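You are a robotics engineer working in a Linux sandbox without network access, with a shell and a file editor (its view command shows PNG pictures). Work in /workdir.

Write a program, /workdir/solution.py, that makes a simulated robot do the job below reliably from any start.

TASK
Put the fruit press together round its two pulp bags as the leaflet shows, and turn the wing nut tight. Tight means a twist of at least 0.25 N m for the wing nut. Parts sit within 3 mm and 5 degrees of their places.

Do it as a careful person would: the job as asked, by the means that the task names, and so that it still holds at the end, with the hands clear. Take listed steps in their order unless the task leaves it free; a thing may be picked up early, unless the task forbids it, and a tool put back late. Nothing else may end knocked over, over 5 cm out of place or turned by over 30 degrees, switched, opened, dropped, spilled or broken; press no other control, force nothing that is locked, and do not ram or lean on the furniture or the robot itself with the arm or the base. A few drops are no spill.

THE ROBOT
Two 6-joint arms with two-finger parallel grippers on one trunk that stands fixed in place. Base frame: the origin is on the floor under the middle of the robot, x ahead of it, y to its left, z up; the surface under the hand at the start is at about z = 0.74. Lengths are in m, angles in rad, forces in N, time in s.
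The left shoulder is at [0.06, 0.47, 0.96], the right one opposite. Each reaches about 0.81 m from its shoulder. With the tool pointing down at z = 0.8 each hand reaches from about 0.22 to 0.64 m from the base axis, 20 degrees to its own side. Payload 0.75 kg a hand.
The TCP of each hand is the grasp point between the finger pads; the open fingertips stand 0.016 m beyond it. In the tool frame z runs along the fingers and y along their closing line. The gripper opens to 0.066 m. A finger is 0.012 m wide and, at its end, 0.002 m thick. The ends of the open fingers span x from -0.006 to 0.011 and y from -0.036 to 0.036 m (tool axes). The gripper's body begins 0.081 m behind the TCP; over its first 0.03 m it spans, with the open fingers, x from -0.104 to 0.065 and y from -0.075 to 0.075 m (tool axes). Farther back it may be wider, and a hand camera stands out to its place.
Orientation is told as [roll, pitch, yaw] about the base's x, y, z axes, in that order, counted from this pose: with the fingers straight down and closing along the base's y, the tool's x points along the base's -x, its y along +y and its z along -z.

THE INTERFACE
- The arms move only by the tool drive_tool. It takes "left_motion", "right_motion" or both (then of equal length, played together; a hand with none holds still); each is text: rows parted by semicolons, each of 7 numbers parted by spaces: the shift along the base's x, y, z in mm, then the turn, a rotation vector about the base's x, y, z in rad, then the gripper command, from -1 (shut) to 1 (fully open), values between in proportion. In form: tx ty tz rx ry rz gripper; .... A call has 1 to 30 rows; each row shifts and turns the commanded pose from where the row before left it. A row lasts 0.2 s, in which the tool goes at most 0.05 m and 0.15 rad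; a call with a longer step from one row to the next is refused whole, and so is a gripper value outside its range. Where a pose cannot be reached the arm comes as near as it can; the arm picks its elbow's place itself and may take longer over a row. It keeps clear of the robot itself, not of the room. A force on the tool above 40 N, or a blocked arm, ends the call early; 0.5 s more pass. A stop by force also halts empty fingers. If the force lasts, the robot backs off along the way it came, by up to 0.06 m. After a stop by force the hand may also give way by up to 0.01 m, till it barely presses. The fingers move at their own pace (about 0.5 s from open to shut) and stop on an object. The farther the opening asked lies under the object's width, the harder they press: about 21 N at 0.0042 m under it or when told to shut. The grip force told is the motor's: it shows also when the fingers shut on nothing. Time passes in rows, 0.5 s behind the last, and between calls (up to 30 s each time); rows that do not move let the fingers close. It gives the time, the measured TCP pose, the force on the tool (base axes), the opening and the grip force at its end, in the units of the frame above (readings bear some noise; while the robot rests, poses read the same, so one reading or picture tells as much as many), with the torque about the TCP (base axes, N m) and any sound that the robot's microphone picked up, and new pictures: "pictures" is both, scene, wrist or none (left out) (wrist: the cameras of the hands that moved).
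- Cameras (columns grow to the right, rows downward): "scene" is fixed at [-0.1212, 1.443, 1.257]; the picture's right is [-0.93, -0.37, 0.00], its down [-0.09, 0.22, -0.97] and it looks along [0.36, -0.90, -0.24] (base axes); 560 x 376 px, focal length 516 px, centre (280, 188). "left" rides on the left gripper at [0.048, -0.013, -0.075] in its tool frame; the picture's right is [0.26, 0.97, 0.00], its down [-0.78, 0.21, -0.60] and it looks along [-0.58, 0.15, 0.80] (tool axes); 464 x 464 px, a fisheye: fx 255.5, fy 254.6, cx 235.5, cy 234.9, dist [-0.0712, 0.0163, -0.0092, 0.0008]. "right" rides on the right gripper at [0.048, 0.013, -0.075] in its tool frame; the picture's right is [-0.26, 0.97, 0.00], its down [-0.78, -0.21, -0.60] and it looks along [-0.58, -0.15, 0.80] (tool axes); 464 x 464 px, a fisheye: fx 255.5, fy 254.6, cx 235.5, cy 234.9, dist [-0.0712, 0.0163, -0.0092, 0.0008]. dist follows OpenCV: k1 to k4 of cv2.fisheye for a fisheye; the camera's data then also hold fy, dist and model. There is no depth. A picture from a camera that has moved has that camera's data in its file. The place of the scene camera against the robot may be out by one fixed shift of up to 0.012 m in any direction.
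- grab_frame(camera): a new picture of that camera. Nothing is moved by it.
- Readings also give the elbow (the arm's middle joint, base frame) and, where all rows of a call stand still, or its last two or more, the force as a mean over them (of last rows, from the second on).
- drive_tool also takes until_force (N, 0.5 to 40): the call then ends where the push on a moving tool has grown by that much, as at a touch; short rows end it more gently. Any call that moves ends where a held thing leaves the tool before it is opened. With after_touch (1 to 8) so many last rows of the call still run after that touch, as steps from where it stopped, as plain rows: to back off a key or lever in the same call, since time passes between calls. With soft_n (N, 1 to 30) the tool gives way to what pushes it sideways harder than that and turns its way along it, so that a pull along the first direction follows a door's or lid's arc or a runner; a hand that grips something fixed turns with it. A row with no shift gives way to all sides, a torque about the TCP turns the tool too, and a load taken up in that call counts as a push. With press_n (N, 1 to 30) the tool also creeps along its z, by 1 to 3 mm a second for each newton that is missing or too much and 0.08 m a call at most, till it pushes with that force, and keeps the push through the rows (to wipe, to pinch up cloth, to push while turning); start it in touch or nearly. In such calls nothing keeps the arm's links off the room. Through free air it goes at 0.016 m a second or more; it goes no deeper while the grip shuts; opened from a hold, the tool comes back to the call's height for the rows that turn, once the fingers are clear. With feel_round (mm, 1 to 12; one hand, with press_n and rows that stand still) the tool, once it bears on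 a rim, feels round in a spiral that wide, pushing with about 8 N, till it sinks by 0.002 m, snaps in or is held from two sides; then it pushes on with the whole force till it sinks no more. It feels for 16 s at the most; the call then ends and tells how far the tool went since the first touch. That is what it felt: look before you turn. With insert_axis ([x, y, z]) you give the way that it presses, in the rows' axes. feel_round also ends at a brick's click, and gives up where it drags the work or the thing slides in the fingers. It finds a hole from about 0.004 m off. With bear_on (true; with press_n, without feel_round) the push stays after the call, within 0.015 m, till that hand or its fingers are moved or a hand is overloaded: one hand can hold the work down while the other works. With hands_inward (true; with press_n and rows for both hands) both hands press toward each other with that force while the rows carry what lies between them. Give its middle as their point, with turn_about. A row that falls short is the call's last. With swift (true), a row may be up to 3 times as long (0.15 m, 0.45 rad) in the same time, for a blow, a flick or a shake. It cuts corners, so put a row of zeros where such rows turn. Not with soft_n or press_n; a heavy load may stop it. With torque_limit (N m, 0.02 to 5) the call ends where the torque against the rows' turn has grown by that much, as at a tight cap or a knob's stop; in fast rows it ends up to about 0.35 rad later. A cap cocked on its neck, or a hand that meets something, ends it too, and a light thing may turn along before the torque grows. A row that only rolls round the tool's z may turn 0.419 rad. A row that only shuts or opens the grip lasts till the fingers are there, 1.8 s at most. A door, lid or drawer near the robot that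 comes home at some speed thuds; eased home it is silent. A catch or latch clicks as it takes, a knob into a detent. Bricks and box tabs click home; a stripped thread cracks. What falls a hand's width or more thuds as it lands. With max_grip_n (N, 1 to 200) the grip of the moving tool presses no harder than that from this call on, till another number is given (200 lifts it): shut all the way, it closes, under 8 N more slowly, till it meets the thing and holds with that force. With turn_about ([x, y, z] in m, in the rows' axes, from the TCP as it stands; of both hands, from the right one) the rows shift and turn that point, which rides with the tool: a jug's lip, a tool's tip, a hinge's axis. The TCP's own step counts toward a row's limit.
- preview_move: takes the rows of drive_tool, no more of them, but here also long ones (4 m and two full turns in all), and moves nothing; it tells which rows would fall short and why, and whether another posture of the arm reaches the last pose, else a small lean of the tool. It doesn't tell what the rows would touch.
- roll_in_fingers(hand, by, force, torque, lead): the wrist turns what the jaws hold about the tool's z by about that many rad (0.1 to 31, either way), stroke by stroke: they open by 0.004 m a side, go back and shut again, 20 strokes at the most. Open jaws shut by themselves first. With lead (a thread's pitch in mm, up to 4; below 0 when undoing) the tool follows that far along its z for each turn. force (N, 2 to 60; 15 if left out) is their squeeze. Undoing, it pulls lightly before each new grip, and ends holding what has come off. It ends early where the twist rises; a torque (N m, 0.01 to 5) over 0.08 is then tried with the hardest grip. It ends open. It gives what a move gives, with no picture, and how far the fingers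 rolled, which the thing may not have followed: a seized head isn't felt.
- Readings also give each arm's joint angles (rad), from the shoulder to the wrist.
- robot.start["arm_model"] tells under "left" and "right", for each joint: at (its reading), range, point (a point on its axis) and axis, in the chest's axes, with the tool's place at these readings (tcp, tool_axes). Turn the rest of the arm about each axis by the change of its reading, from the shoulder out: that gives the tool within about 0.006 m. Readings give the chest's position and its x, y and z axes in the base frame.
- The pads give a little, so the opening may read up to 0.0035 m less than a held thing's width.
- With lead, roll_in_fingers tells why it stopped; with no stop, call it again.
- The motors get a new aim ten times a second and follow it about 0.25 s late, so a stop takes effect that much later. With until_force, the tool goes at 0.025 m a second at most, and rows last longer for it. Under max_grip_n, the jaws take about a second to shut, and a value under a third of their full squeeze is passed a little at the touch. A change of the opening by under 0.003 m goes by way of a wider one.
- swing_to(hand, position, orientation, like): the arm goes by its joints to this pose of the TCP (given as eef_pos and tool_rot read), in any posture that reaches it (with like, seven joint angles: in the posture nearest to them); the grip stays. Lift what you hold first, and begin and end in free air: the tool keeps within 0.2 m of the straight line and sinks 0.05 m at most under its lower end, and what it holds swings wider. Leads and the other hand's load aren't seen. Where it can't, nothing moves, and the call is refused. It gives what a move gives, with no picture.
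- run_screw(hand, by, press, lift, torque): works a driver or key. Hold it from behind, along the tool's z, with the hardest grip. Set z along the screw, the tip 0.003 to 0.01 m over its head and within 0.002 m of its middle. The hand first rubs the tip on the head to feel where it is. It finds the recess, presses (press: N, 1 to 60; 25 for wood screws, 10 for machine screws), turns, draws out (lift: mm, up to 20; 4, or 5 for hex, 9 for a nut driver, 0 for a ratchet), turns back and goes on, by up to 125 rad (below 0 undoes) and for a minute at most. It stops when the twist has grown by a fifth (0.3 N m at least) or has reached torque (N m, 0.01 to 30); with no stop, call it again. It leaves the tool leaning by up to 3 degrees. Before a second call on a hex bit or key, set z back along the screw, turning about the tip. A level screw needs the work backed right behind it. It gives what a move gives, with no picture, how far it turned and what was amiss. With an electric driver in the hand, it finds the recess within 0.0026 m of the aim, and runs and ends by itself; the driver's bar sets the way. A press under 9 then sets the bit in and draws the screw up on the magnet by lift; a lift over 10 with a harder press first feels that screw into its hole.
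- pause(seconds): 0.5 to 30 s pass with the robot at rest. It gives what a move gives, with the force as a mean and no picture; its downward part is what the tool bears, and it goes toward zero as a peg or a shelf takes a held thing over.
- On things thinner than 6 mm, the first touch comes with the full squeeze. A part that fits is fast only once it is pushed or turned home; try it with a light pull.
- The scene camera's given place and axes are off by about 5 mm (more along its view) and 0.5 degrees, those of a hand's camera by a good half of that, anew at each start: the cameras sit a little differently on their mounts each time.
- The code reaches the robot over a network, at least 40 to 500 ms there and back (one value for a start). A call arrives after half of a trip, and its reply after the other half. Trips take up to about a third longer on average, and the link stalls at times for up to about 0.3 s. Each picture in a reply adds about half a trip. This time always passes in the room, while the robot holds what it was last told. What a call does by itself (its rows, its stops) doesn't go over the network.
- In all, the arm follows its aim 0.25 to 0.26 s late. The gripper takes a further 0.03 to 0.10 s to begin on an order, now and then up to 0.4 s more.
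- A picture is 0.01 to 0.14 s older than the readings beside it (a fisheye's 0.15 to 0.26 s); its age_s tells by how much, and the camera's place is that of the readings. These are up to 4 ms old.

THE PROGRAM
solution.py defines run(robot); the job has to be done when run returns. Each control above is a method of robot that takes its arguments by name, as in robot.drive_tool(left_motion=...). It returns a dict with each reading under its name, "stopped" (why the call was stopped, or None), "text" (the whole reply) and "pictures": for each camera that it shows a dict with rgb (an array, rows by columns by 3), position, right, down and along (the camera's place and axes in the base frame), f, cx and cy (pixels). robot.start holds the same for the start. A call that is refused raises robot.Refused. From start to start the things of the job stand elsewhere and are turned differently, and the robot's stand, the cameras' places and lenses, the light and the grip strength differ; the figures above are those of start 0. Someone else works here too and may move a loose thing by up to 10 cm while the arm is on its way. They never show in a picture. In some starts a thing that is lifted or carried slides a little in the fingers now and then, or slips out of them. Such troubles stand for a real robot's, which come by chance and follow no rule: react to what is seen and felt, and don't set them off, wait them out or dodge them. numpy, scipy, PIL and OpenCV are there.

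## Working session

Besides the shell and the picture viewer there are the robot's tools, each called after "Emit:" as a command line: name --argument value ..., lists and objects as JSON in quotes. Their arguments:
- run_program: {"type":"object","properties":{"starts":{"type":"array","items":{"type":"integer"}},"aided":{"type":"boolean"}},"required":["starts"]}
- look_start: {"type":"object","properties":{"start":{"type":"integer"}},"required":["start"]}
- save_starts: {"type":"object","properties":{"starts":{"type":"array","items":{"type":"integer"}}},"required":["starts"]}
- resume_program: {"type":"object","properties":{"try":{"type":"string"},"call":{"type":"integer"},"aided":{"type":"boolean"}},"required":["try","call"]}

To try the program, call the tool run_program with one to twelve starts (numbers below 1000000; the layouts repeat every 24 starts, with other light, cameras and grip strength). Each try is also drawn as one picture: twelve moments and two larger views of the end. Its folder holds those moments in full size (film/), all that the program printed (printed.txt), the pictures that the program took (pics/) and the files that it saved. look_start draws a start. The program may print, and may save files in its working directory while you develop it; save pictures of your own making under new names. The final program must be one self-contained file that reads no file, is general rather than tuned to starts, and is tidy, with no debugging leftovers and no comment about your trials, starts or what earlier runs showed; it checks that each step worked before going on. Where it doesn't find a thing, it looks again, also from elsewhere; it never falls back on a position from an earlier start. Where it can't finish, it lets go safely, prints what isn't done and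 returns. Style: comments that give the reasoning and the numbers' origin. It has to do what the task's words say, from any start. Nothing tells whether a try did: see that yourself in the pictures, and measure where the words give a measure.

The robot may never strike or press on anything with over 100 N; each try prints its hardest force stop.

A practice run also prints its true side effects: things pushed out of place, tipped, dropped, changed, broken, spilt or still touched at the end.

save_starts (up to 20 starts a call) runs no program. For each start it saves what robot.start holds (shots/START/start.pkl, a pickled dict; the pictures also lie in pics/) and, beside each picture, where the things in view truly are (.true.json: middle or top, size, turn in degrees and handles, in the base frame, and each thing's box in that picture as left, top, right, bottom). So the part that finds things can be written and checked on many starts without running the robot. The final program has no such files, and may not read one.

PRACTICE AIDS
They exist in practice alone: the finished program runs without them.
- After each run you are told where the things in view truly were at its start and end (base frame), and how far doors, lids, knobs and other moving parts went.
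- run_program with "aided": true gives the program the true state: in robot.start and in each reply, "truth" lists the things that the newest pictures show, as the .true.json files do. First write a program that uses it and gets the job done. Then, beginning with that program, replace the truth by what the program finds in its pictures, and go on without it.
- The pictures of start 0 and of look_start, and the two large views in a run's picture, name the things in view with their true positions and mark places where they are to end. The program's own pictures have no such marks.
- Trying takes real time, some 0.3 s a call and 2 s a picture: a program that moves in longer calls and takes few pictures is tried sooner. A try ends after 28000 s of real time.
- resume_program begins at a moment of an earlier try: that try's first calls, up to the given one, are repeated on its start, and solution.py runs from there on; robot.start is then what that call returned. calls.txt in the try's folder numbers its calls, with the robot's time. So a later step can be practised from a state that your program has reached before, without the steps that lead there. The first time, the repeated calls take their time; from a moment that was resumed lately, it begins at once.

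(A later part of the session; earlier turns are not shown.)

```bash
cd /workdir && ls src dev && wc -l src/*
```

```text
dev:
__pycache__
bag.pkl
base.py
build.py
cal1.py
cal2.pkl
cal2.py
cal3.py
cal4.py
cal5.py
cal74.pkl
calA.pkl
calB.pkl
crop.py
dry.py
e1.py
ed.py
fake.py
fg.py
fr.py
fr2.py
hoop.pkl
kin.py
lab.pkl
lab.py
lib.py
m_pan.py
m_parts.py
map.py
mont.py
montage.py
nut.pkl
pan.pkl
plate.pkl
rec.py
screen.pkl
shots.py
t.py
t0.py
t2.py
t3.py
t4.py
washer.pkl
x1.py
x2.py
x3.py
x4.py

src:
00_head.py
10_geometry.py
20_arm.py
25_hand.py
27_colours.py
30_shapes.py
40_vision.py
50_room.py
55_finding.py
60_eyes.py
70_hands.py
80_job.py
   30 src/00_head.py
  112 src/10_geometry.py
  186 src/20_arm.py
   47 src/25_hand.py
   36 src/27_colours.py
  290 src/30_shapes.py
  213 src/40_vision.py
  146 src/50_room.py
  214 src/55_finding.py
  242 src/60_eyes.py
  199 src/70_hands.py
  162 src/80_job.py
 1877 total
```

```bash
cd /workdir && cat src/00* src/10* src/20*
```

```text
"""Puts the fruit press together as its leaflet shows and turns the wing nut tight."""
import contextlib
import copy
import functools
import itertools
import math
from typing import NamedTuple

import cv2
import numpy as np
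from numpy.linalg import norm
from scipy import ndimage
from scipy.linalg import block_diag
from scipy.optimize import linear_sum_assignment
from scipy.sparse.csgraph import dijkstra
from scipy.spatial.transform import Rotation


class Trouble(Exception):
    """A step did not work out; whoever catches this looks again and tries anew."""


class NoWay(Trouble):
    """The arms cannot do what was planned; nothing has been moved for it."""


class PanMoved(Trouble):
    """The pan does not show where it should."""


# ---------------------------------------------------------------- geometry
# Poses are 4 x 4 matrices. Most helpers also take whole stacks of them.
DEG = np.pi / 180
UP = np.array([0.0, 0.0, 1.0])
RANDOM = np.random.default_rng(0)


def rot(w):
    return Rotation.from_rotvec(w).as_matrix()


def rotvec(R):
    return Rotation.from_matrix(R).as_rotvec()


def about(axis, angle):
    angle = np.asarray(angle, float)
    i, j = (axis + 1) % 3, (axis + 2) % 3
    R = np.zeros(angle.shape + (3, 3))
    R[..., axis, axis] = 1
    R[..., i, i] = R[..., j, j] = np.cos(angle)
    R[..., j, i] = np.sin(angle)
    R[..., i, j] = -R[..., j, i]
    return R


def rx(angle):
    return about(0, angle)


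def ry(angle):
    return about(1, angle)


def rz(angle):
    return about(2, angle)


def pose(p=(0, 0, 0), R=np.eye(3)):
    p = np.asarray(p, float)
    T = np.zeros(np.broadcast_shapes(p.shape[:-1], R.shape[:-2]) + (4, 4))
    T[..., :3, :3], T[..., :3, 3], T[..., 3, 3] = R, p, 1
    return T


def inv(T):
    R = T[..., :3, :3].swapaxes(-1, -2)
    return pose(-(R @ T[..., :3, 3:])[..., 0], R)


def apply(T, points):
    """Points (n x 3, or a single one) carried by each of the poses T."""
    points = np.asarray(points, float)
    if points.ndim == 1:
        return T[..., :3, :3] @ points + T[..., :3, 3]
    return points @ T[..., :3, :3].swapaxes(-1, -2) + T[..., None, :3, 3]


def shifted(T, d):
    return pose(T[..., :3, 3] + d, T[..., :3, :3])


def nudged(T, x):
    """T shifted by x[:3] and turned by x[3:] about its own origin, both in the outer axes."""
    return pose(T[..., :3, 3] + x[..., :3], rot(x[..., 3:]) @ T[..., :3, :3])


def gap(A, B):
    """The nudge that takes B to A."""
    turn = A[..., :3, :3] @ B[..., :3, :3].swapaxes(-1, -2)
    return np.concatenate([A[..., :3, 3] - B[..., :3, 3], rotvec(turn)], -1)


def unit(v):
    v = np.asarray(v, float)
    return v / (norm(v, axis=-1, keepdims=True) + 1e-12)


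def wrap(angle, period=2 * np.pi):
    return (angle + period / 2) % period - period / 2


def heading(angle):
    return rz(angle)[..., 0]


def yaw_of(T):
    return np.arctan2(T[..., 1, 0] - T[..., 0, 1], T[..., 0, 0] + T[..., 1, 1])


def tilt_of(T):
    return np.arccos(np.clip(T[..., 2, 2], -1, 1))


def grid(*axes):
    """Every combination of the given values, one a row."""
    return np.stack(np.meshgrid(*axes, indexing="ij"), -1).reshape(-1, len(axes))


def spread(*sigmas):
    return np.diag(np.square(np.hstack(sigmas)))


def carried(doubt, frame, point):
    """The doubt (covariance) of a nudge about a frame's origin and along its axes, told about the
    point and along the outer axes."""
    R = frame[:3, :3]
    J = block_diag(R, R)
    J[:3, 3:] = np.cross(R.T, point - frame[:3, 3]).T
    return J @ doubt @ J.T


# ---------------------------------------------------------------- arms
# Link lengths and joint ranges as robot.start["arm_model"] tells them. The joints are waist,
# shoulder, elbow, forearm roll, wrist pitch and hand roll. The ranges are cut short of a
# stretched elbow and a straight wrist, where drive_tool cannot follow.
UPPER_ARM, ELBOW_OFFSET, FOREARM, HAND = 0.3, 0.05955, 0.3, 0.1998
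LOWEST = np.array([-1.9, -1.2, 0.42, -2.2, 0.25, -2.9])
HIGHEST = np.array([1.9, 1.17, 2.75, 2.2, 2.1, 2.9])
DOWN = np.diag([-1.0, 1.0, -1.0])  # the tool's axes at roll = pitch = yaw = 0
FLANGE = ry(np.pi / 2)  # the tool's axes in those of the last link
FULL_OPENING = 0.066


class Arm:
    """One arm. Its methods take true joint angles: the readings plus the calibrated offsets."""

    def __init__(self, robot, side):
        self.robot, self.side = robot, side
        self.sign = 1 if side == "left" else -1
        self.shoulder = np.array([0.06, 0.47 * self.sign, 0.96])
        self.offset = np.zeros(6)
        self.take(robot.start)
        self.aim = self.plan = None  # the commanded joint angles, and where the last move was meant to end
        self.lose_aim()
        self.grip = FULL_OPENING
        picture = robot.start["pictures"][side]
        axes = np.array([picture["right"], picture["down"], picture["along"]]).T
        self.mount = inv(self.fk(self.read)) @ pose(picture["position"], rot(rotvec(axes)))  # the fisheye's
        self.mount_doubt = None
        self.table_tint = None  # how the table looks in that camera
        self.parked = False
        self.load = None  # the thing that the hand holds, and its pose in the tool's axes

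    def links(self, q):
        """The tool's pose, a point on each joint's axis, and the axes."""
        q = np.moveaxis(q, -1, 0)
        waist = rz(q[0])
        upper = waist @ ry(q[1])
        fore = upper @ ry(q[2] - np.pi / 2)
        rolled = fore @ rx(q[3])
        hand = rolled @ ry(q[4]) @ rx(q[5])
        elbow = self.shoulder + upper @ [ELBOW_OFFSET, 0, UPPER_ARM]
        wrist = elbow + FOREARM * fore[..., 0]
        base = self.shoulder + 0 * elbow
        axes = [waist[..., 2], waist[..., 1], waist[..., 1], fore[..., 0], rolled[..., 1], hand[..., 0]]
        return (pose(wrist + HAND * hand[..., 0], hand @ FLANGE),
                np.stack([base, base, elbow, wrist, wrist, wrist], -2), np.stack(axes, -2))

    def fk(self, q):
        return self.links(q)[0]

    def ik(self, T):
        """Joint angles with the elbow up; NaN where the pose is out of reach."""
        x, y, z = np.moveaxis(T[..., :3, 3] - HAND * T[..., :3, 2] - self.shoulder, -1, 0)
        upper, kink = math.hypot(UPPER_ARM, ELBOW_OFFSET), math.atan2(ELBOW_OFFSET, UPPER_ARM)
        far = np.sqrt(x * x + y * y + z * z)
        with np.errstate(invalid="ignore"):
            rise = np.arccos((upper ** 2 + far ** 2 - FOREARM ** 2) / (2 * upper * far))
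            elbow = np.arccos((far ** 2 - upper ** 2 - FOREARM ** 2) / (2 * upper * FOREARM)) + kink
        waist, shoulder = np.arctan2(y, x), np.arctan2(np.hypot(x, y), z) - rise - kink
        M = (rz(waist) @ ry(shoulder + elbow - np.pi / 2)).swapaxes(-1, -2) @ T[..., :3, :3] @ FLANGE.T
        return np.stack([waist, shoulder, elbow, np.arctan2(M[..., 1, 0], -M[..., 2, 0]),
                         np.arccos(np.clip(M[..., 0, 0], -1, 1)),
                         np.arctan2(M[..., 0, 1], M[..., 0, 2])], -1)

    @staticmethod
    def slack(q):
        """How far the nearest joint is from the end of its range; below 0 if out of reach."""
        return np.nan_to_num(np.minimum(q - LOWEST, HIGHEST - q).min(-1), nan=-1.0)

    @property
    def q(self):
        return self.read + self.offset

    @property
    def tool(self):
        return self.fk(self.q)

    def take(self, reply):
        """Notes a reply's readings. The pose is read more finely than the joint angles are."""
        turn = Rotation.from_euler("xyz", reply[self.side + "_tool_rot"]).as_matrix()
        self.read = self.ik(pose(reply[self.side + "_eef_pos"], turn @ DOWN))
        self.opening = reply[self.side + "_opening"]
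        self.reply = reply

    def friction(self, q):
        """A joint rests within sag +- play of its aim and moves only at the edge of that band.
        Both grow with the arm's reach at the shoulder (measured as reading minus command)."""
        reach = norm((self.fk(q)[:3, 3] - self.shoulder)[:2])
        return (np.array([0, 0.003 + 0.036 * reach, 0.009, 0, 0.002, 0]),
                np.array([0.0035, 0.006 + 0.011 * reach, 0.0075, 0.001, 0.002, 0.001]))

    def sync(self):
        """Rows only add to the command, so swing_to sets it to a known pose, in free air."""
        aim = np.clip(self.read - self.friction(self.read)[0], LOWEST - 0.1, HIGHEST + 0.03)
        T = self.fk(aim)
        self.take(self.robot.swing_to(
            hand=self.side, position=T[:3, 3].tolist(), like=list(self.reply[self.side + "_joint angles"]),
            orientation=Rotation.from_matrix(T[:3, :3] @ DOWN).as_euler("xyz").tolist()))
        self.aim, self.aim_is_guess, self.plan = aim, False, self.q

    def drive(self, aims, pace=1.0, rest=0, **options):
        """Takes the command through the aims, straight in the joints; pace 1 is the top speed."""
        steps = []
        for aim in aims:
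            for count in itertools.count(1):
                T = self.fk(np.linspace(self.aim, aim, count + 1))
                rows = gap(T[1:], T[:-1])
                if (norm(rows[:, :3], axis=1).max() < 0.048 * pace
                        and norm(rows[:, 3:], axis=1).max() < 0.145 * pace
                        and np.abs(aim - self.aim).max() < 0.2 * count):
                    break
            steps.append(rows)
            self.aim = aim
        steps = np.vstack(steps + [np.zeros((rest, 6))]) * [1000, 1000, 1000, 1, 1, 1]
        jaws = 2 * self.grip / FULL_OPENING - 1
        rows = [" ".join("%.6f" % v for v in (*step, jaws)) for step in steps]
        for first in range(0, len(rows), 30):
            motion = {self.side + "_motion": ";".join(rows[first:first + 30])}
            self.take(self.robot.drive_tool(**motion, **options))
            if self.reply["stopped"] or "out of reach" in self.reply["text"]:
                self.lose_aim()
                raise Trouble("the %s arm stopped (%s)" % (self.side, self.reply["stopped"] or "out of reach"))

    def move(self, path, pace=1.0, rest=0, **options):
        """Follows the joint angles in path; each joint that has to move is led by its play."""
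        aims = []
        for q in path:
            sag, play = self.friction(q)
            step = q - self.plan
            aims.append(q - self.offset - sag + np.sign(step) * (np.abs(step) > 0.001) * play)
            self.plan = q
        self.drive(aims, pace, rest, **options)

    def slide(self, shift, pace=0.4, rest=1):
        """Shifts the tool along a line, as far as the arm reaches."""
        shares = np.linspace(0, 1, 2 + int(norm(shift) / 0.015))[1:]
        path = self.ik(shifted(self.fk(self.plan), np.outer(shares, shift)))
        self.move(path[np.cumprod(self.slack(path) > -0.05) > 0], pace, rest)

    def relax(self):
        """Takes the strain off the joints, which friction then holds where they are."""
        self.plan = self.q
        self.drive([self.read - self.friction(self.read)[0]], rest=1)

    def feel(self, force=4):
        """Lets the robot feel for the way in below, and follow it down till the load sinks no more."""
        self.drive([], rest=1, press_n=force, feel_round=5, insert_axis=[0, 0, -1])
        self.lose_aim()

    def lose_aim(self):
        self.aim, self.aim_is_guess, self.plan = self.read - self.friction(self.read)[0], True, self.q

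    def miss(self, goal, point):
        """How far a point that rides with the tool, and the tool's axes, are from their goal."""
        return gap(goal @ pose(point), self.tool @ pose(point))

    def settle(self, goal, point, tolerance=0.0012):
        """Trims the tool onto the goal by its readings. The wrist does most of it, having the least
        play. Each trim leaves some of the miss, because every move ends about 0.8 mm off by chance."""
        for gain in (0.85, 0.6, 0.5, 0.5):
            miss = self.miss(goal, point)
            note("miss", miss * 1e3)  #dev
            if norm(miss[:2]) < tolerance and abs(miss[2]) < 0.0025 and norm(miss[3:]) < 0.02:
                break
            tool, centres, axes = self.links(self.q)
            J = np.hstack([np.cross(axes, apply(tool, point) - centres), axes]).T
            freedom = spread(0.002, 0.003, 0.003, 0.008, 0.008, 0.008)
            leeway = spread(0.0003, 0.0003, 0.0005, 0.01, 0.01, 0.004)
            self.move([self.plan + gain * freedom @ J.T @ np.linalg.solve(J @ freedom @ J.T + leeway, miss)], rest=1)

    def approach(self, goal, point, tolerance=0.0012):
        """A short, straight move through free air, which ends trimmed."""
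        start = self.fk(self.plan)
        way = gap(goal, self.tool)
        count = 1 + int(max(norm(way[:3]) / 0.015, norm(way[3:]) / 0.1))
        path = self.ik(nudged(start, np.outer(np.arange(1, count + 1) / count, way)))
        if np.isnan(path).any():
            raise NoWay("the %s arm cannot reach that far" % self.side)
        self.move(path, 0.4, rest=1)
        self.settle(goal, point, tolerance)

    def set_grip(self, opening, **options):
        self.grip = min(opening, FULL_OPENING)
        self.drive([], rest=1, **options)
```

```bash
cd /workdir && cat src/25* src/27* src/30*
```

```text
# ---------------------------------------------------------------- the hand
# Cuts through a finger, measured in pictures (m, tool axes): z, the finger's extent along x, and
# its inner and outer face along y, counted from the inside of its tip.
FINGER = np.array([[0.016, -0.002, 0.009, 0.000, 0.003],
                   [0.000, -0.007, 0.012, 0.001, 0.009],
                   [-0.036, -0.022, 0.021, 0.004, 0.025],
                   [-0.048, -0.027, 0.031, 0.005, 0.027],
                   [-0.081, -0.023, 0.025, 0.005, 0.031]])
PAD = np.array([0.003, 0, 0.008])  # the middle of where the fingers bear on what they hold


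def finger_cut(z):
    return [np.interp(-z, -FINGER[:, 0], column) for column in FINGER.T[1:]]


def hand_balls():
    """Balls that fill the shut hand: their middles, how these move with the opening, their radii."""
    balls = []
    for z in (0.0143, 0.009, 0.002, -0.007, -0.018, -0.032, -0.048, -0.066):
        back, front, inner, outer = finger_cut(z)
        radius = (outer - inner) / 2
        balls += [(x, side * (inner + radius), z, side / 2, radius)
                  for x in np.linspace(back + 0.8 * radius, front - 0.8 * radius, 3) for side in (1, -1)]
    balls += [(x, y, -0.093, 0, 0.018) for x in (-0.015, 0.015) for y in np.linspace(-0.064, 0.064, 7)]  # the rail
    for y in (-0.011, 0.011):  # the fisheye, and the second camera on its bracket
        balls += [(0.049, y, -0.086, 0, 0.02), (-0.095, y, -0.118, 0, 0.026), (-0.058, y, -0.128, 0, 0.024)]
    balls = np.array(balls + [(0, 0, z, 0, 0.045) for z in (-0.13, -0.17)])
    return balls[:, :3], np.outer(balls[:, 3], [0, 1, 0]), balls[:, 4]


BALLS, BALL_TRAVEL, BALL_RADII = hand_balls()


def arm_balls(arm, q, opening):
    """Balls that fill the hand and the forearm, for each of the postures q."""
    tool, centres, _ = arm.links(q)
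    hand = apply(tool, BALLS + np.multiply.outer(opening, BALL_TRAVEL))
    forearm = np.linspace(centres[..., 3, :], centres[..., 2, :], 6, axis=-2)
    return np.concatenate([hand, forearm], -2), np.r_[BALL_RADII, [0.05] * 6]


def leaning(bearing, lean, roll=0.0):
    """The tool's axes with the fingers leaning from straight down toward the bearing.
    Unrolled, they close level, and the fisheye is on their lower side if the lean is positive."""
    return rz(bearing) @ ry(-np.asarray(lean)) @ DOWN @ rz(roll)


# ---------------------------------------------------------------- colours
# A colour is told as log(red / green), log(green / blue) and log(red), less the same for the table
# in that camera, which takes out the light and the camera's cast. Each material lies along a line
# from lit to shaded. The ends, and the scatter round the line, were measured in pictures.
UNSEEN, UNKNOWN, GLARE, PINE, WALNUT, OAK, CHERRY, RED, PINK, BRASS, WHITE = range(11)
COLOURS = ((PINE, (-0.04, -0.01, 0.05), (0.04, 0.04, -0.4), 0.025),  # the table
           (WALNUT, (0.11, 0.02, -0.3), (0.17, 0.10, -0.8), 0.028),  # the boards
           (OAK, (0.16, 0.21, -0.1), (0.33, 0.38, -0.9), 0.04),  # the staves
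           (CHERRY, (0.14, -0.11, -0.25), (0.36, 0.12, -1.1), 0.028),  # the plate
           (RED, (0.24, -0.20, -0.3), (0.70, -0.19, -0.7), 0.03),  # the pan and the nut, glossy
           (RED, (0.60, -0.08, -0.9), (1.50, -0.20, -1.4), 0.09),
           (PINK, (0.31, -0.29, -0.25), (0.56, -0.30, -1.2), 0.035),  # the bags
           (PINK, (0.45, -0.24, -0.9), (0.50, -0.14, -1.3), 0.04),
           (BRASS, (-0.08, 0.25, 0.1), (0.20, 0.90, -0.4), 0.08),  # the washer
           (WHITE, (-0.14, -0.23, 0.0), (-0.02, -0.09, -0.6), 0.03))  # steel and paper


def tints(rgb):
    red, green, blue = np.moveaxis(np.log(rgb + np.float32(6)), -1, 0)
    return np.stack([red - green, green - blue, red], -1)


def materials(tint):
    """The likeliest material for each tint."""
    best, labels = np.full(tint.shape[:-1], np.inf), np.full(tint.shape[:-1], UNKNOWN, np.uint8)
    for label, lit, shaded, scatter in COLOURS:
        scale = np.float32([scatter, scatter, 0.22])
        off, line = (tint - np.float32(lit)) / scale, np.float32(np.subtract(shaded, lit)) / scale
        off -= np.clip(off @ line / (line @ line), 0, 1)[..., None] * line
        far = np.einsum("...i,...i", off, off)
        cost = np.where(far < 14, far + 4 * math.log(scatter), np.inf)
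        labels[cost < best] = label
        best = np.minimum(best, cost)
    return labels


# ---------------------------------------------------------------- the parts' shapes
class Solids:
    """A union of solids, each the overlap of a box and a tube round that box's z axis."""

    def __init__(self, items=()):
        self.items = list(items)  # (pose, low corner, high corner, inner radius, outer radius)
        if self.items:
            frames, self.low, self.high, self.inner, self.outer = (np.array(v, float) for v in zip(*self.items))
            self.into = inv(frames)

    def __add__(self, other):
        return Solids(self.items + other.items)

    def at(self, T):
        return Solids((T @ frame, *rest) for frame, *rest in self.items)

    def distance(self, points):
        """From each point to the nearest solid; below 0 inside."""
        local = apply(self.into, points)
        radius = np.hypot(local[..., 0], local[..., 1])
        x, y, z = np.moveaxis(np.maximum(self.low[:, None] - local, local - self.high[:, None]), -1, 0)
        bore = np.where(self.inner > 0, self.inner, -1)[:, None]
        flat = np.maximum(self.corner(x, y), np.maximum(radius - self.outer[:, None], bore - radius))
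        return self.corner(flat, z).min(0)

    @staticmethod
    def corner(a, b):
        return np.where((a > 0) & (b > 0), np.hypot(a, b), np.maximum(a, b))

    def corners(self, margin):
        """For each solid, 24 points whose convex hull takes it in with the margin."""
        reach = np.minimum(self.outer + margin, 1)[:, None, None] * heading(np.arange(12) * np.pi / 6 + 0.2)
        points = np.concatenate([reach - UP, reach + UP], 1).clip(self.low[:, None] - margin, self.high[:, None] + margin)
        return apply(inv(self.into), points)

    def hide(self, eye, points, skin=0.0003):
        """Which points are hidden from the eye; those within skin of a surface lie on it."""
        if not self.items:
            return np.zeros(len(points), bool)
        start = apply(self.into, eye)[:, None]
        ray = apply(self.into, points) - start + 1e-12
        a, b = (self.low[:, None] + skin - start) / ray, (self.high[:, None] - skin - start) / ray
        enter, leave = np.minimum(a, b).max(-1).clip(0, None), np.maximum(a, b).min(-1).clip(None, 1)
        start, ray = start[..., :2], ray[..., :2]
        nearest = np.clip(-(start * ray).sum(-1) / (ray * ray).sum(-1), enter, leave)
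        near, first, last = (norm(start + t[..., None] * ray, axis=-1) for t in (nearest, enter, leave))
        return ((enter < leave) & (near < self.outer[:, None] - skin)
                & (np.maximum(first, last) > self.inner[:, None] + skin)).any(0)


def block(low, high, frame=np.eye(4)):
    return Solids([(frame, low, high, -1, 9)])


def tube(inner, outer, bottom, top, low=(-9, -9)):
    return Solids([(np.eye(4), (*low, bottom), (9, 9, top), inner or -1, outer)])


class Grip(NamedTuple):
    T: np.ndarray  # the tool's pose in the part's axes
    width: float
    opening: float
    cost: float


class Shape:
    """What a kind of part looks like, what room it takes, and how it can be held."""

    def __init__(self, name, material=UNKNOWN, turns=1, reversible_about=None):
        """It looks the same turns times in one turn about z, and upside down about the given height."""
        self.name, self.material = name, material
        self.plain = material in (OAK, PINK, CHERRY)  # whether it shows its colour all over, unlike metal
        self.alike = pose(R=rz(2 * np.pi * np.arange(turns) / turns))
        if reversible_about:
            self.alike = np.vstack([self.alike, self.alike @ pose(2 * reversible_about * UP, rx(np.pi))])
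        self.nearly_alike = [np.eye(4)]  # turns that are told apart by small features only
        self.edges = np.zeros((0, 3, 3))  # a point, the edge's direction, the way to its brighter side
        self.barrels = []  # round sides, whose outline depends on the eye: radius and heights
        self.solids = Solids()
        self.grips = []

    def add(self, points, along, brighter=(0, 0, 0)):
        self.edges = np.concatenate([self.edges, np.stack(np.broadcast_arrays(points, along, brighter), 1)])

    def line(self, a, b, count, frame=np.eye(4), brighter=(0, 0, 0)):
        a, b = apply(frame, [a, b])
        self.add(a + np.outer(np.arange(count) + 0.5, b - a) / count, unit(b - a), frame[:3, :3] @ brighter)

    def arc(self, radius, z, count, half=np.pi, brighter=0):
        out = heading(half * ((2 * np.arange(count) + 1) / count - 1))
        self.add(radius * out + z * UP, np.cross(UP, out), brighter * out)

    def barrel(self, radius, bottom, top, count):
        self.barrels += [(radius, bottom + (top - bottom) * (i + 0.5) / count) for i in range(count)]

    def ring(self, inner, outer, bottom, top, count, sides):
        self.solids += tube(inner, outer, bottom, top)
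        self.arc(outer, bottom, count)
        self.arc(outer, top, count)
        self.barrel(outer, bottom, top, sides)

    def box(self, low, high, counts, frame=np.eye(4)):
        self.solids += block(low, high, frame)
        for corner in itertools.product(*zip(low, high)):
            for axis in range(3):
                if corner[axis] == low[axis]:
                    self.line(corner, np.where(np.arange(3) == axis, high, corner), counts[axis], frame)

    def pinch(self, point, turn, width, leans, cost=0.0, gap=0.006):
        """Adds grips that close along y, turned about z, and open by gap a side. The pads lie at
        the point or, where the fingertips would have no room, a little short of it."""
        for lean, short in itertools.product(np.radians(leans), (0, 0.003, 0.006)):
            R = leaning(turn, lean)
            # With the fisheye on top, the fingers hide what hangs from them.
            price = cost + 100 * short + 0.8 * (lean - 0.15) ** 2 + max(0, -lean)
            self.grips.append(Grip(pose(point - R @ (PAD + short * UP), R), width,
                                   min(width + 2 * gap, FULL_OPENING), price))

    def done(self, bulk=None, coloured=(0, 1)):
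        """bulk is a simpler body to keep clear of; coloured, the heights between which the part shows
        its material. Grips that run into the part itself are dropped."""
        self.bulk = bulk or self.solids
        points = self.edges[:, 0]
        self.middle = (points.min(0) + points.max(0)) / 2
        self.reach = norm(points - self.middle, axis=1).max()
        self.skin = points[::1 + len(points) // 80]
        # Points just inside the edges show the part's colour from wherever it is seen.
        inner = RANDOM.choice(points, 4000) + RANDOM.normal(0, 0.002, (4000, 3))
        inner = inner[(coloured[0] < inner[:, 2]) & (inner[:, 2] < coloured[1])]
        depth = -self.solids.distance(inner)
        self.body = inner[depth > 0.4 * depth.max()][:48]
        outer = RANDOM.choice(self.body, 1000) + RANDOM.normal(0, 0.02, (1000, 3))
        self.halo = outer[(self.solids.distance(outer) > 0.012) & (outer[:, 2] > 0)][:16]
        self.grips = [grip for grip in self.grips if min(
            self.solids.distance(apply(grip.T, BALLS + grip.opening * BALL_TRAVEL)) - BALL_RADII) > 0.0003]
        return self

    def outline(self, eye):
        """The edges as seen from the eye (in the shape's own axes), hidden ones too."""
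        if not self.barrels:
            return self.edges
        radius, z = np.tile(np.array(self.barrels).T, 2)
        aside = np.arccos(np.minimum(1, radius / norm(eye[:2]))) * np.repeat([1, -1], len(self.barrels))
        points = radius[:, None] * heading(math.atan2(eye[1], eye[0]) + aside) + np.outer(z, UP)
        return np.concatenate([self.edges, np.stack(np.broadcast_arrays(points, UP, 0 * UP), 1)])


# The sizes (m) were measured in close pictures. Each part's origin is in the middle of its base.
FLOOR, SOCKET_TOP, RIM_TOP, SPINDLE_TOP = 0.0428, 0.0643, 0.0607, 0.2  # the pan, above the table
PAN_RADIUS, SOCKET_RADIUS = 0.105, 0.0633
FEET = 0.083 * heading(np.radians([60, 180, 300]))  # each is 0.026 across
SPOUT = np.array([[x, 0, 0.044] for x in (0.114, 0.119, 0.124, 0.128)])


def pan_shape():
    """x points at the spout."""
    s = Shape("pan", RED)
    s.solids = tube(0, 0.105, 0.0396, FLOOR) + tube(0.1015, 0.105, FLOOR, RIM_TOP) + tube(0, 0.007, 0, 0.199)
    s.arc(0.105, RIM_TOP, 96)
    s.arc(0.1015, RIM_TOP, 96, brighter=1)
    s.arc(0.1056, 0.0396, 96)
    s.arc(0.0991, FLOOR, 96, brighter=-1)
    s.arc(0.007, FLOOR, 12)
    s.arc(0.0058, SPINDLE_TOP, 24)
    s.barrel(0.007, FLOOR, 0.196, 30)
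    for k in range(8):
        frame = pose(R=rz(k * np.pi / 4))
        for near, far, side in ((0.0552, 0.0586, -1), (0.0682, 0.0714, 1)):
            s.solids += block((near, -0.0238, FLOOR), (far, 0.0238, SOCKET_TOP), frame)
            s.solids += block((0.0552, side * 0.0221 - 0.0017, FLOOR), (0.0714, side * 0.0221 + 0.0017, SOCKET_TOP),
                              frame)
            s.line((0.0586, side * 0.0205, SOCKET_TOP), (0.0682, side * 0.0205, SOCKET_TOP), 3, frame, (0, side, 0))
            s.line((0.0586, side * 0.0238, SOCKET_TOP), (0.0714, side * 0.0238, SOCKET_TOP), 3, frame, (0, -side, 0))
            s.line((0.0714, side * 0.0238, FLOOR), (0.0714, side * 0.0238, SOCKET_TOP), 5, frame)
        # The walls' tops catch the light, and their feet lie in shadow.
        for x, half, z, brighter in ((0.0552, 0.0238, SOCKET_TOP, 1), (0.0586, 0.0205, SOCKET_TOP, -1),
                                     (0.0682, 0.0205, SOCKET_TOP, 1), (0.0714, 0.0238, SOCKET_TOP, -1),
                                     (0.0552, 0.0238, FLOOR, -1), (0.0714, 0.0238, FLOOR, 1)):
            s.line((x, -half, z), (x, half, z), 8, frame, (brighter, 0, 0))
    return s.done(tube(0, 0.105, 0, FLOOR) + tube(0.1015, 0.105, 0, RIM_TOP) + tube(0.0552, 0.0755, 0, SOCKET_TOP)
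                  + tube(0, 0.007, 0, SPINDLE_TOP) + block((0.1, -0.008, 0), (0.137, 0.008, 0.045)), (0, RIM_TOP))


def screen_shape():
    s = Shape("drain screen", WHITE, 24)
    s.ring(0.008, 0.0524, 0, 0.003, 48, 0)
    s.ring(0.008, 0.011, 0.003, 0.022, 16, 4)
    s.arc(0.008, 0.022, 16, brighter=1)
    s.pinch((0, 0, 0.014), 0, 0.022, (0, 20, 30, 36, 42, 48, -50, -56), gap=0.005)
    return s.done()


def bag_shape():
    """Half a ring; x points from the flat face to the round one."""
    s = Shape("pulp bag", PINK, reversible_about=0.04)
    flat, inner, outer, bottom, top = 0.0025, 0.0138, 0.0505, 0.002, 0.078  # its edges are rounded
    s.solids = tube(inner, outer, bottom, top, low=(flat, -9))
    s.barrel(outer, bottom, top, 14)
    for z in (bottom, top):
        s.arc(outer, z, 32, half=math.acos(flat / outer))
        s.arc(inner, z, 8, half=math.acos(flat / inner))
    for side in (1, -1):
        s.line((flat, side * outer, bottom), (flat, side * outer, top), 12)
        for z in (bottom, top):
            s.line((flat, side * inner, z), (flat, side * outer, z), 7)
        # Beside the notch the fingers clear the spindle; through the notch they hold more surely.
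        s.pinch((0.0265, -side * 0.021, 0.07), side * np.pi / 2, 0.047, (20, 30, 40, 50), cost=0.2, gap=0.007)
        for angle in np.radians([-60, -30, 0, 30, 60]):
            s.pinch(0.0325 * heading(angle) + 0.069 * UP, angle + side * np.pi / 2, 0.039, (0, 20, 35, 50),
                    cost=abs(angle) / 5, gap=0.005)
    return s.done()


def stave_shape():
    """x runs through its thickness."""
    s = Shape("stave", OAK, 2, reversible_about=0.055)
    s.box((-0.0044, -0.0198, 0), (0.0044, 0.0198, 0.11), (4, 8, 16))
    for lean in (0, 12, 24, 36, 48, 58):
        s.pinch((0, -0.01 * math.sin(lean * DEG), 0.098), np.pi / 2, 0.009, [lean], gap=0.005)
    s.pinch((0, 0, 0.099), 0, 0.04, (0, 15, 30, 45, 58, 70), cost=0.6, gap=0.004)
    return s.done()


def hoop_shape():
    """An eight-sided skirt, flared at its foot, under a flange; the two lugs stand on the y axis."""
    s = Shape("basket hoop", WHITE, 2)
    s.nearly_alike = pose(R=rz(np.arange(4) * np.pi / 4))
    half, bulk = math.tan(np.pi / 8), tube(0.057, 0.078, 0, 0.021)
    for k in range(8):
        frame = pose(R=rz(k * np.pi / 4))
        s.solids += block((0.0685, -0.071 * half, 0), (0.071, 0.071 * half, 0.021), frame)
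        s.solids += block((0.0573, -0.071 * half, 0.018), (0.071, 0.071 * half, 0.021), frame)
        for x, z in ((0.0724, 0), (0.071, 0.021), (0.0573, 0.021)):
            s.line((x, -x * half, z), (x, x * half, z), 8, frame)
    for side in (1, -1):
        lug = (0.0624, -0.0128, 0.021), (0.0674, 0.0128, 0.0403)
        s.box(*lug, (1, 6, 5), pose(R=rz(side * np.pi / 2)))
        bulk += block(*lug, pose(R=rz(side * np.pi / 2)))
        s.pinch((0, side * 0.065, 0.032), 0, 0.006, (0, 12, 24, 36, 45))
    return s.done(bulk, (0.018, 0.021))  # skirt and lugs mirror what is round them


def plate_shape():
    s = Shape("pressing plate", CHERRY, 24)
    s.ring(0.0075, 0.0544, 0, 0.0135, 56, 2)
    s.ring(0.0075, 0.0197, 0.0135, 0.049, 28, 6)
    s.arc(0.0075, 0.049, 20, brighter=1)
    s.pinch((0, 0, 0.036), 0, 0.04, (0, 12, 24, 36, 45))
    return s.done()


def washer_shape():
    s = Shape("thrust washer", BRASS, 24, reversible_about=0.003)
    s.ring(0.0075, 0.0207, 0.0007, 0.0053, 36, 1)
    s.arc(0.0075, 0.0053, 16)
    for lean in (0, 12, 24, 36, 45):  # the lowest corner of the fingertips ends 0.5 mm over its base
        ahead, down = math.sin(lean * DEG), math.cos(lean * DEG)
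        s.pinch((-0.004 * ahead, 0, 0.0005 + 0.008 * down + 0.0055 * ahead), 0, 0.042, [lean], cost=lean / 60)
    return s.done()


def nut_shape():
    """The wings lie along x."""
    s = Shape("wing nut", RED, 2)
    s.ring(0.0075, 0.016, 0, 0.026, 28, 5)
    s.arc(0.0075, 0.026, 16)
    wing = (0.0155, 0.006), (0.04, 0.0135), (0.0445, 0.03), (0.041, 0.036), (0.028, 0.0355), (0.0155, 0.0256)
    for turn in (0, np.pi):
        s.solids += block((0.016, -0.004, 0.0015), (0.045, 0.004, 0.022), pose(R=rz(turn) @ ry(-17 * DEG)))
        for y, (a, b, count) in itertools.product((0.004, -0.004), zip(wing, wing[1:], (6, 5, 2, 3, 4))):
            s.line((a[0], y, a[1]), (b[0], y, b[1]), count, pose(R=rz(turn)))
    s.pinch((0, 0, 0.014), 0, 0.032, (0, 15, 30, 42))
    return s.done()


def fingers_shape():
    """The outline of the open fingers as their own fisheye sees it, in the tool's axes."""
    s = Shape("fingers")
    for side in (1, -1):
        s.line((-0.0014, side * 0.0331, 0.015), (-0.0171, side * 0.0374, -0.029), 20, brighter=(0, -side, 0))
        s.line((0.0086, side * 0.0365, 0.015), (0.0169, side * 0.0527, -0.025), 20, brighter=(1, 0, 0))
        s.line((-0.001, side * 0.0331, 0.0157), (0.007, side * 0.0331, 0.0157), 8, brighter=(0, 0, 1))
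    return s


PAN, SCREEN, BAG, STAVE = pan_shape(), screen_shape(), bag_shape(), stave_shape()
HOOP, PLATE, WASHER, NUT = hoop_shape(), plate_shape(), washer_shape(), nut_shape()
FINGERS = fingers_shape()
```

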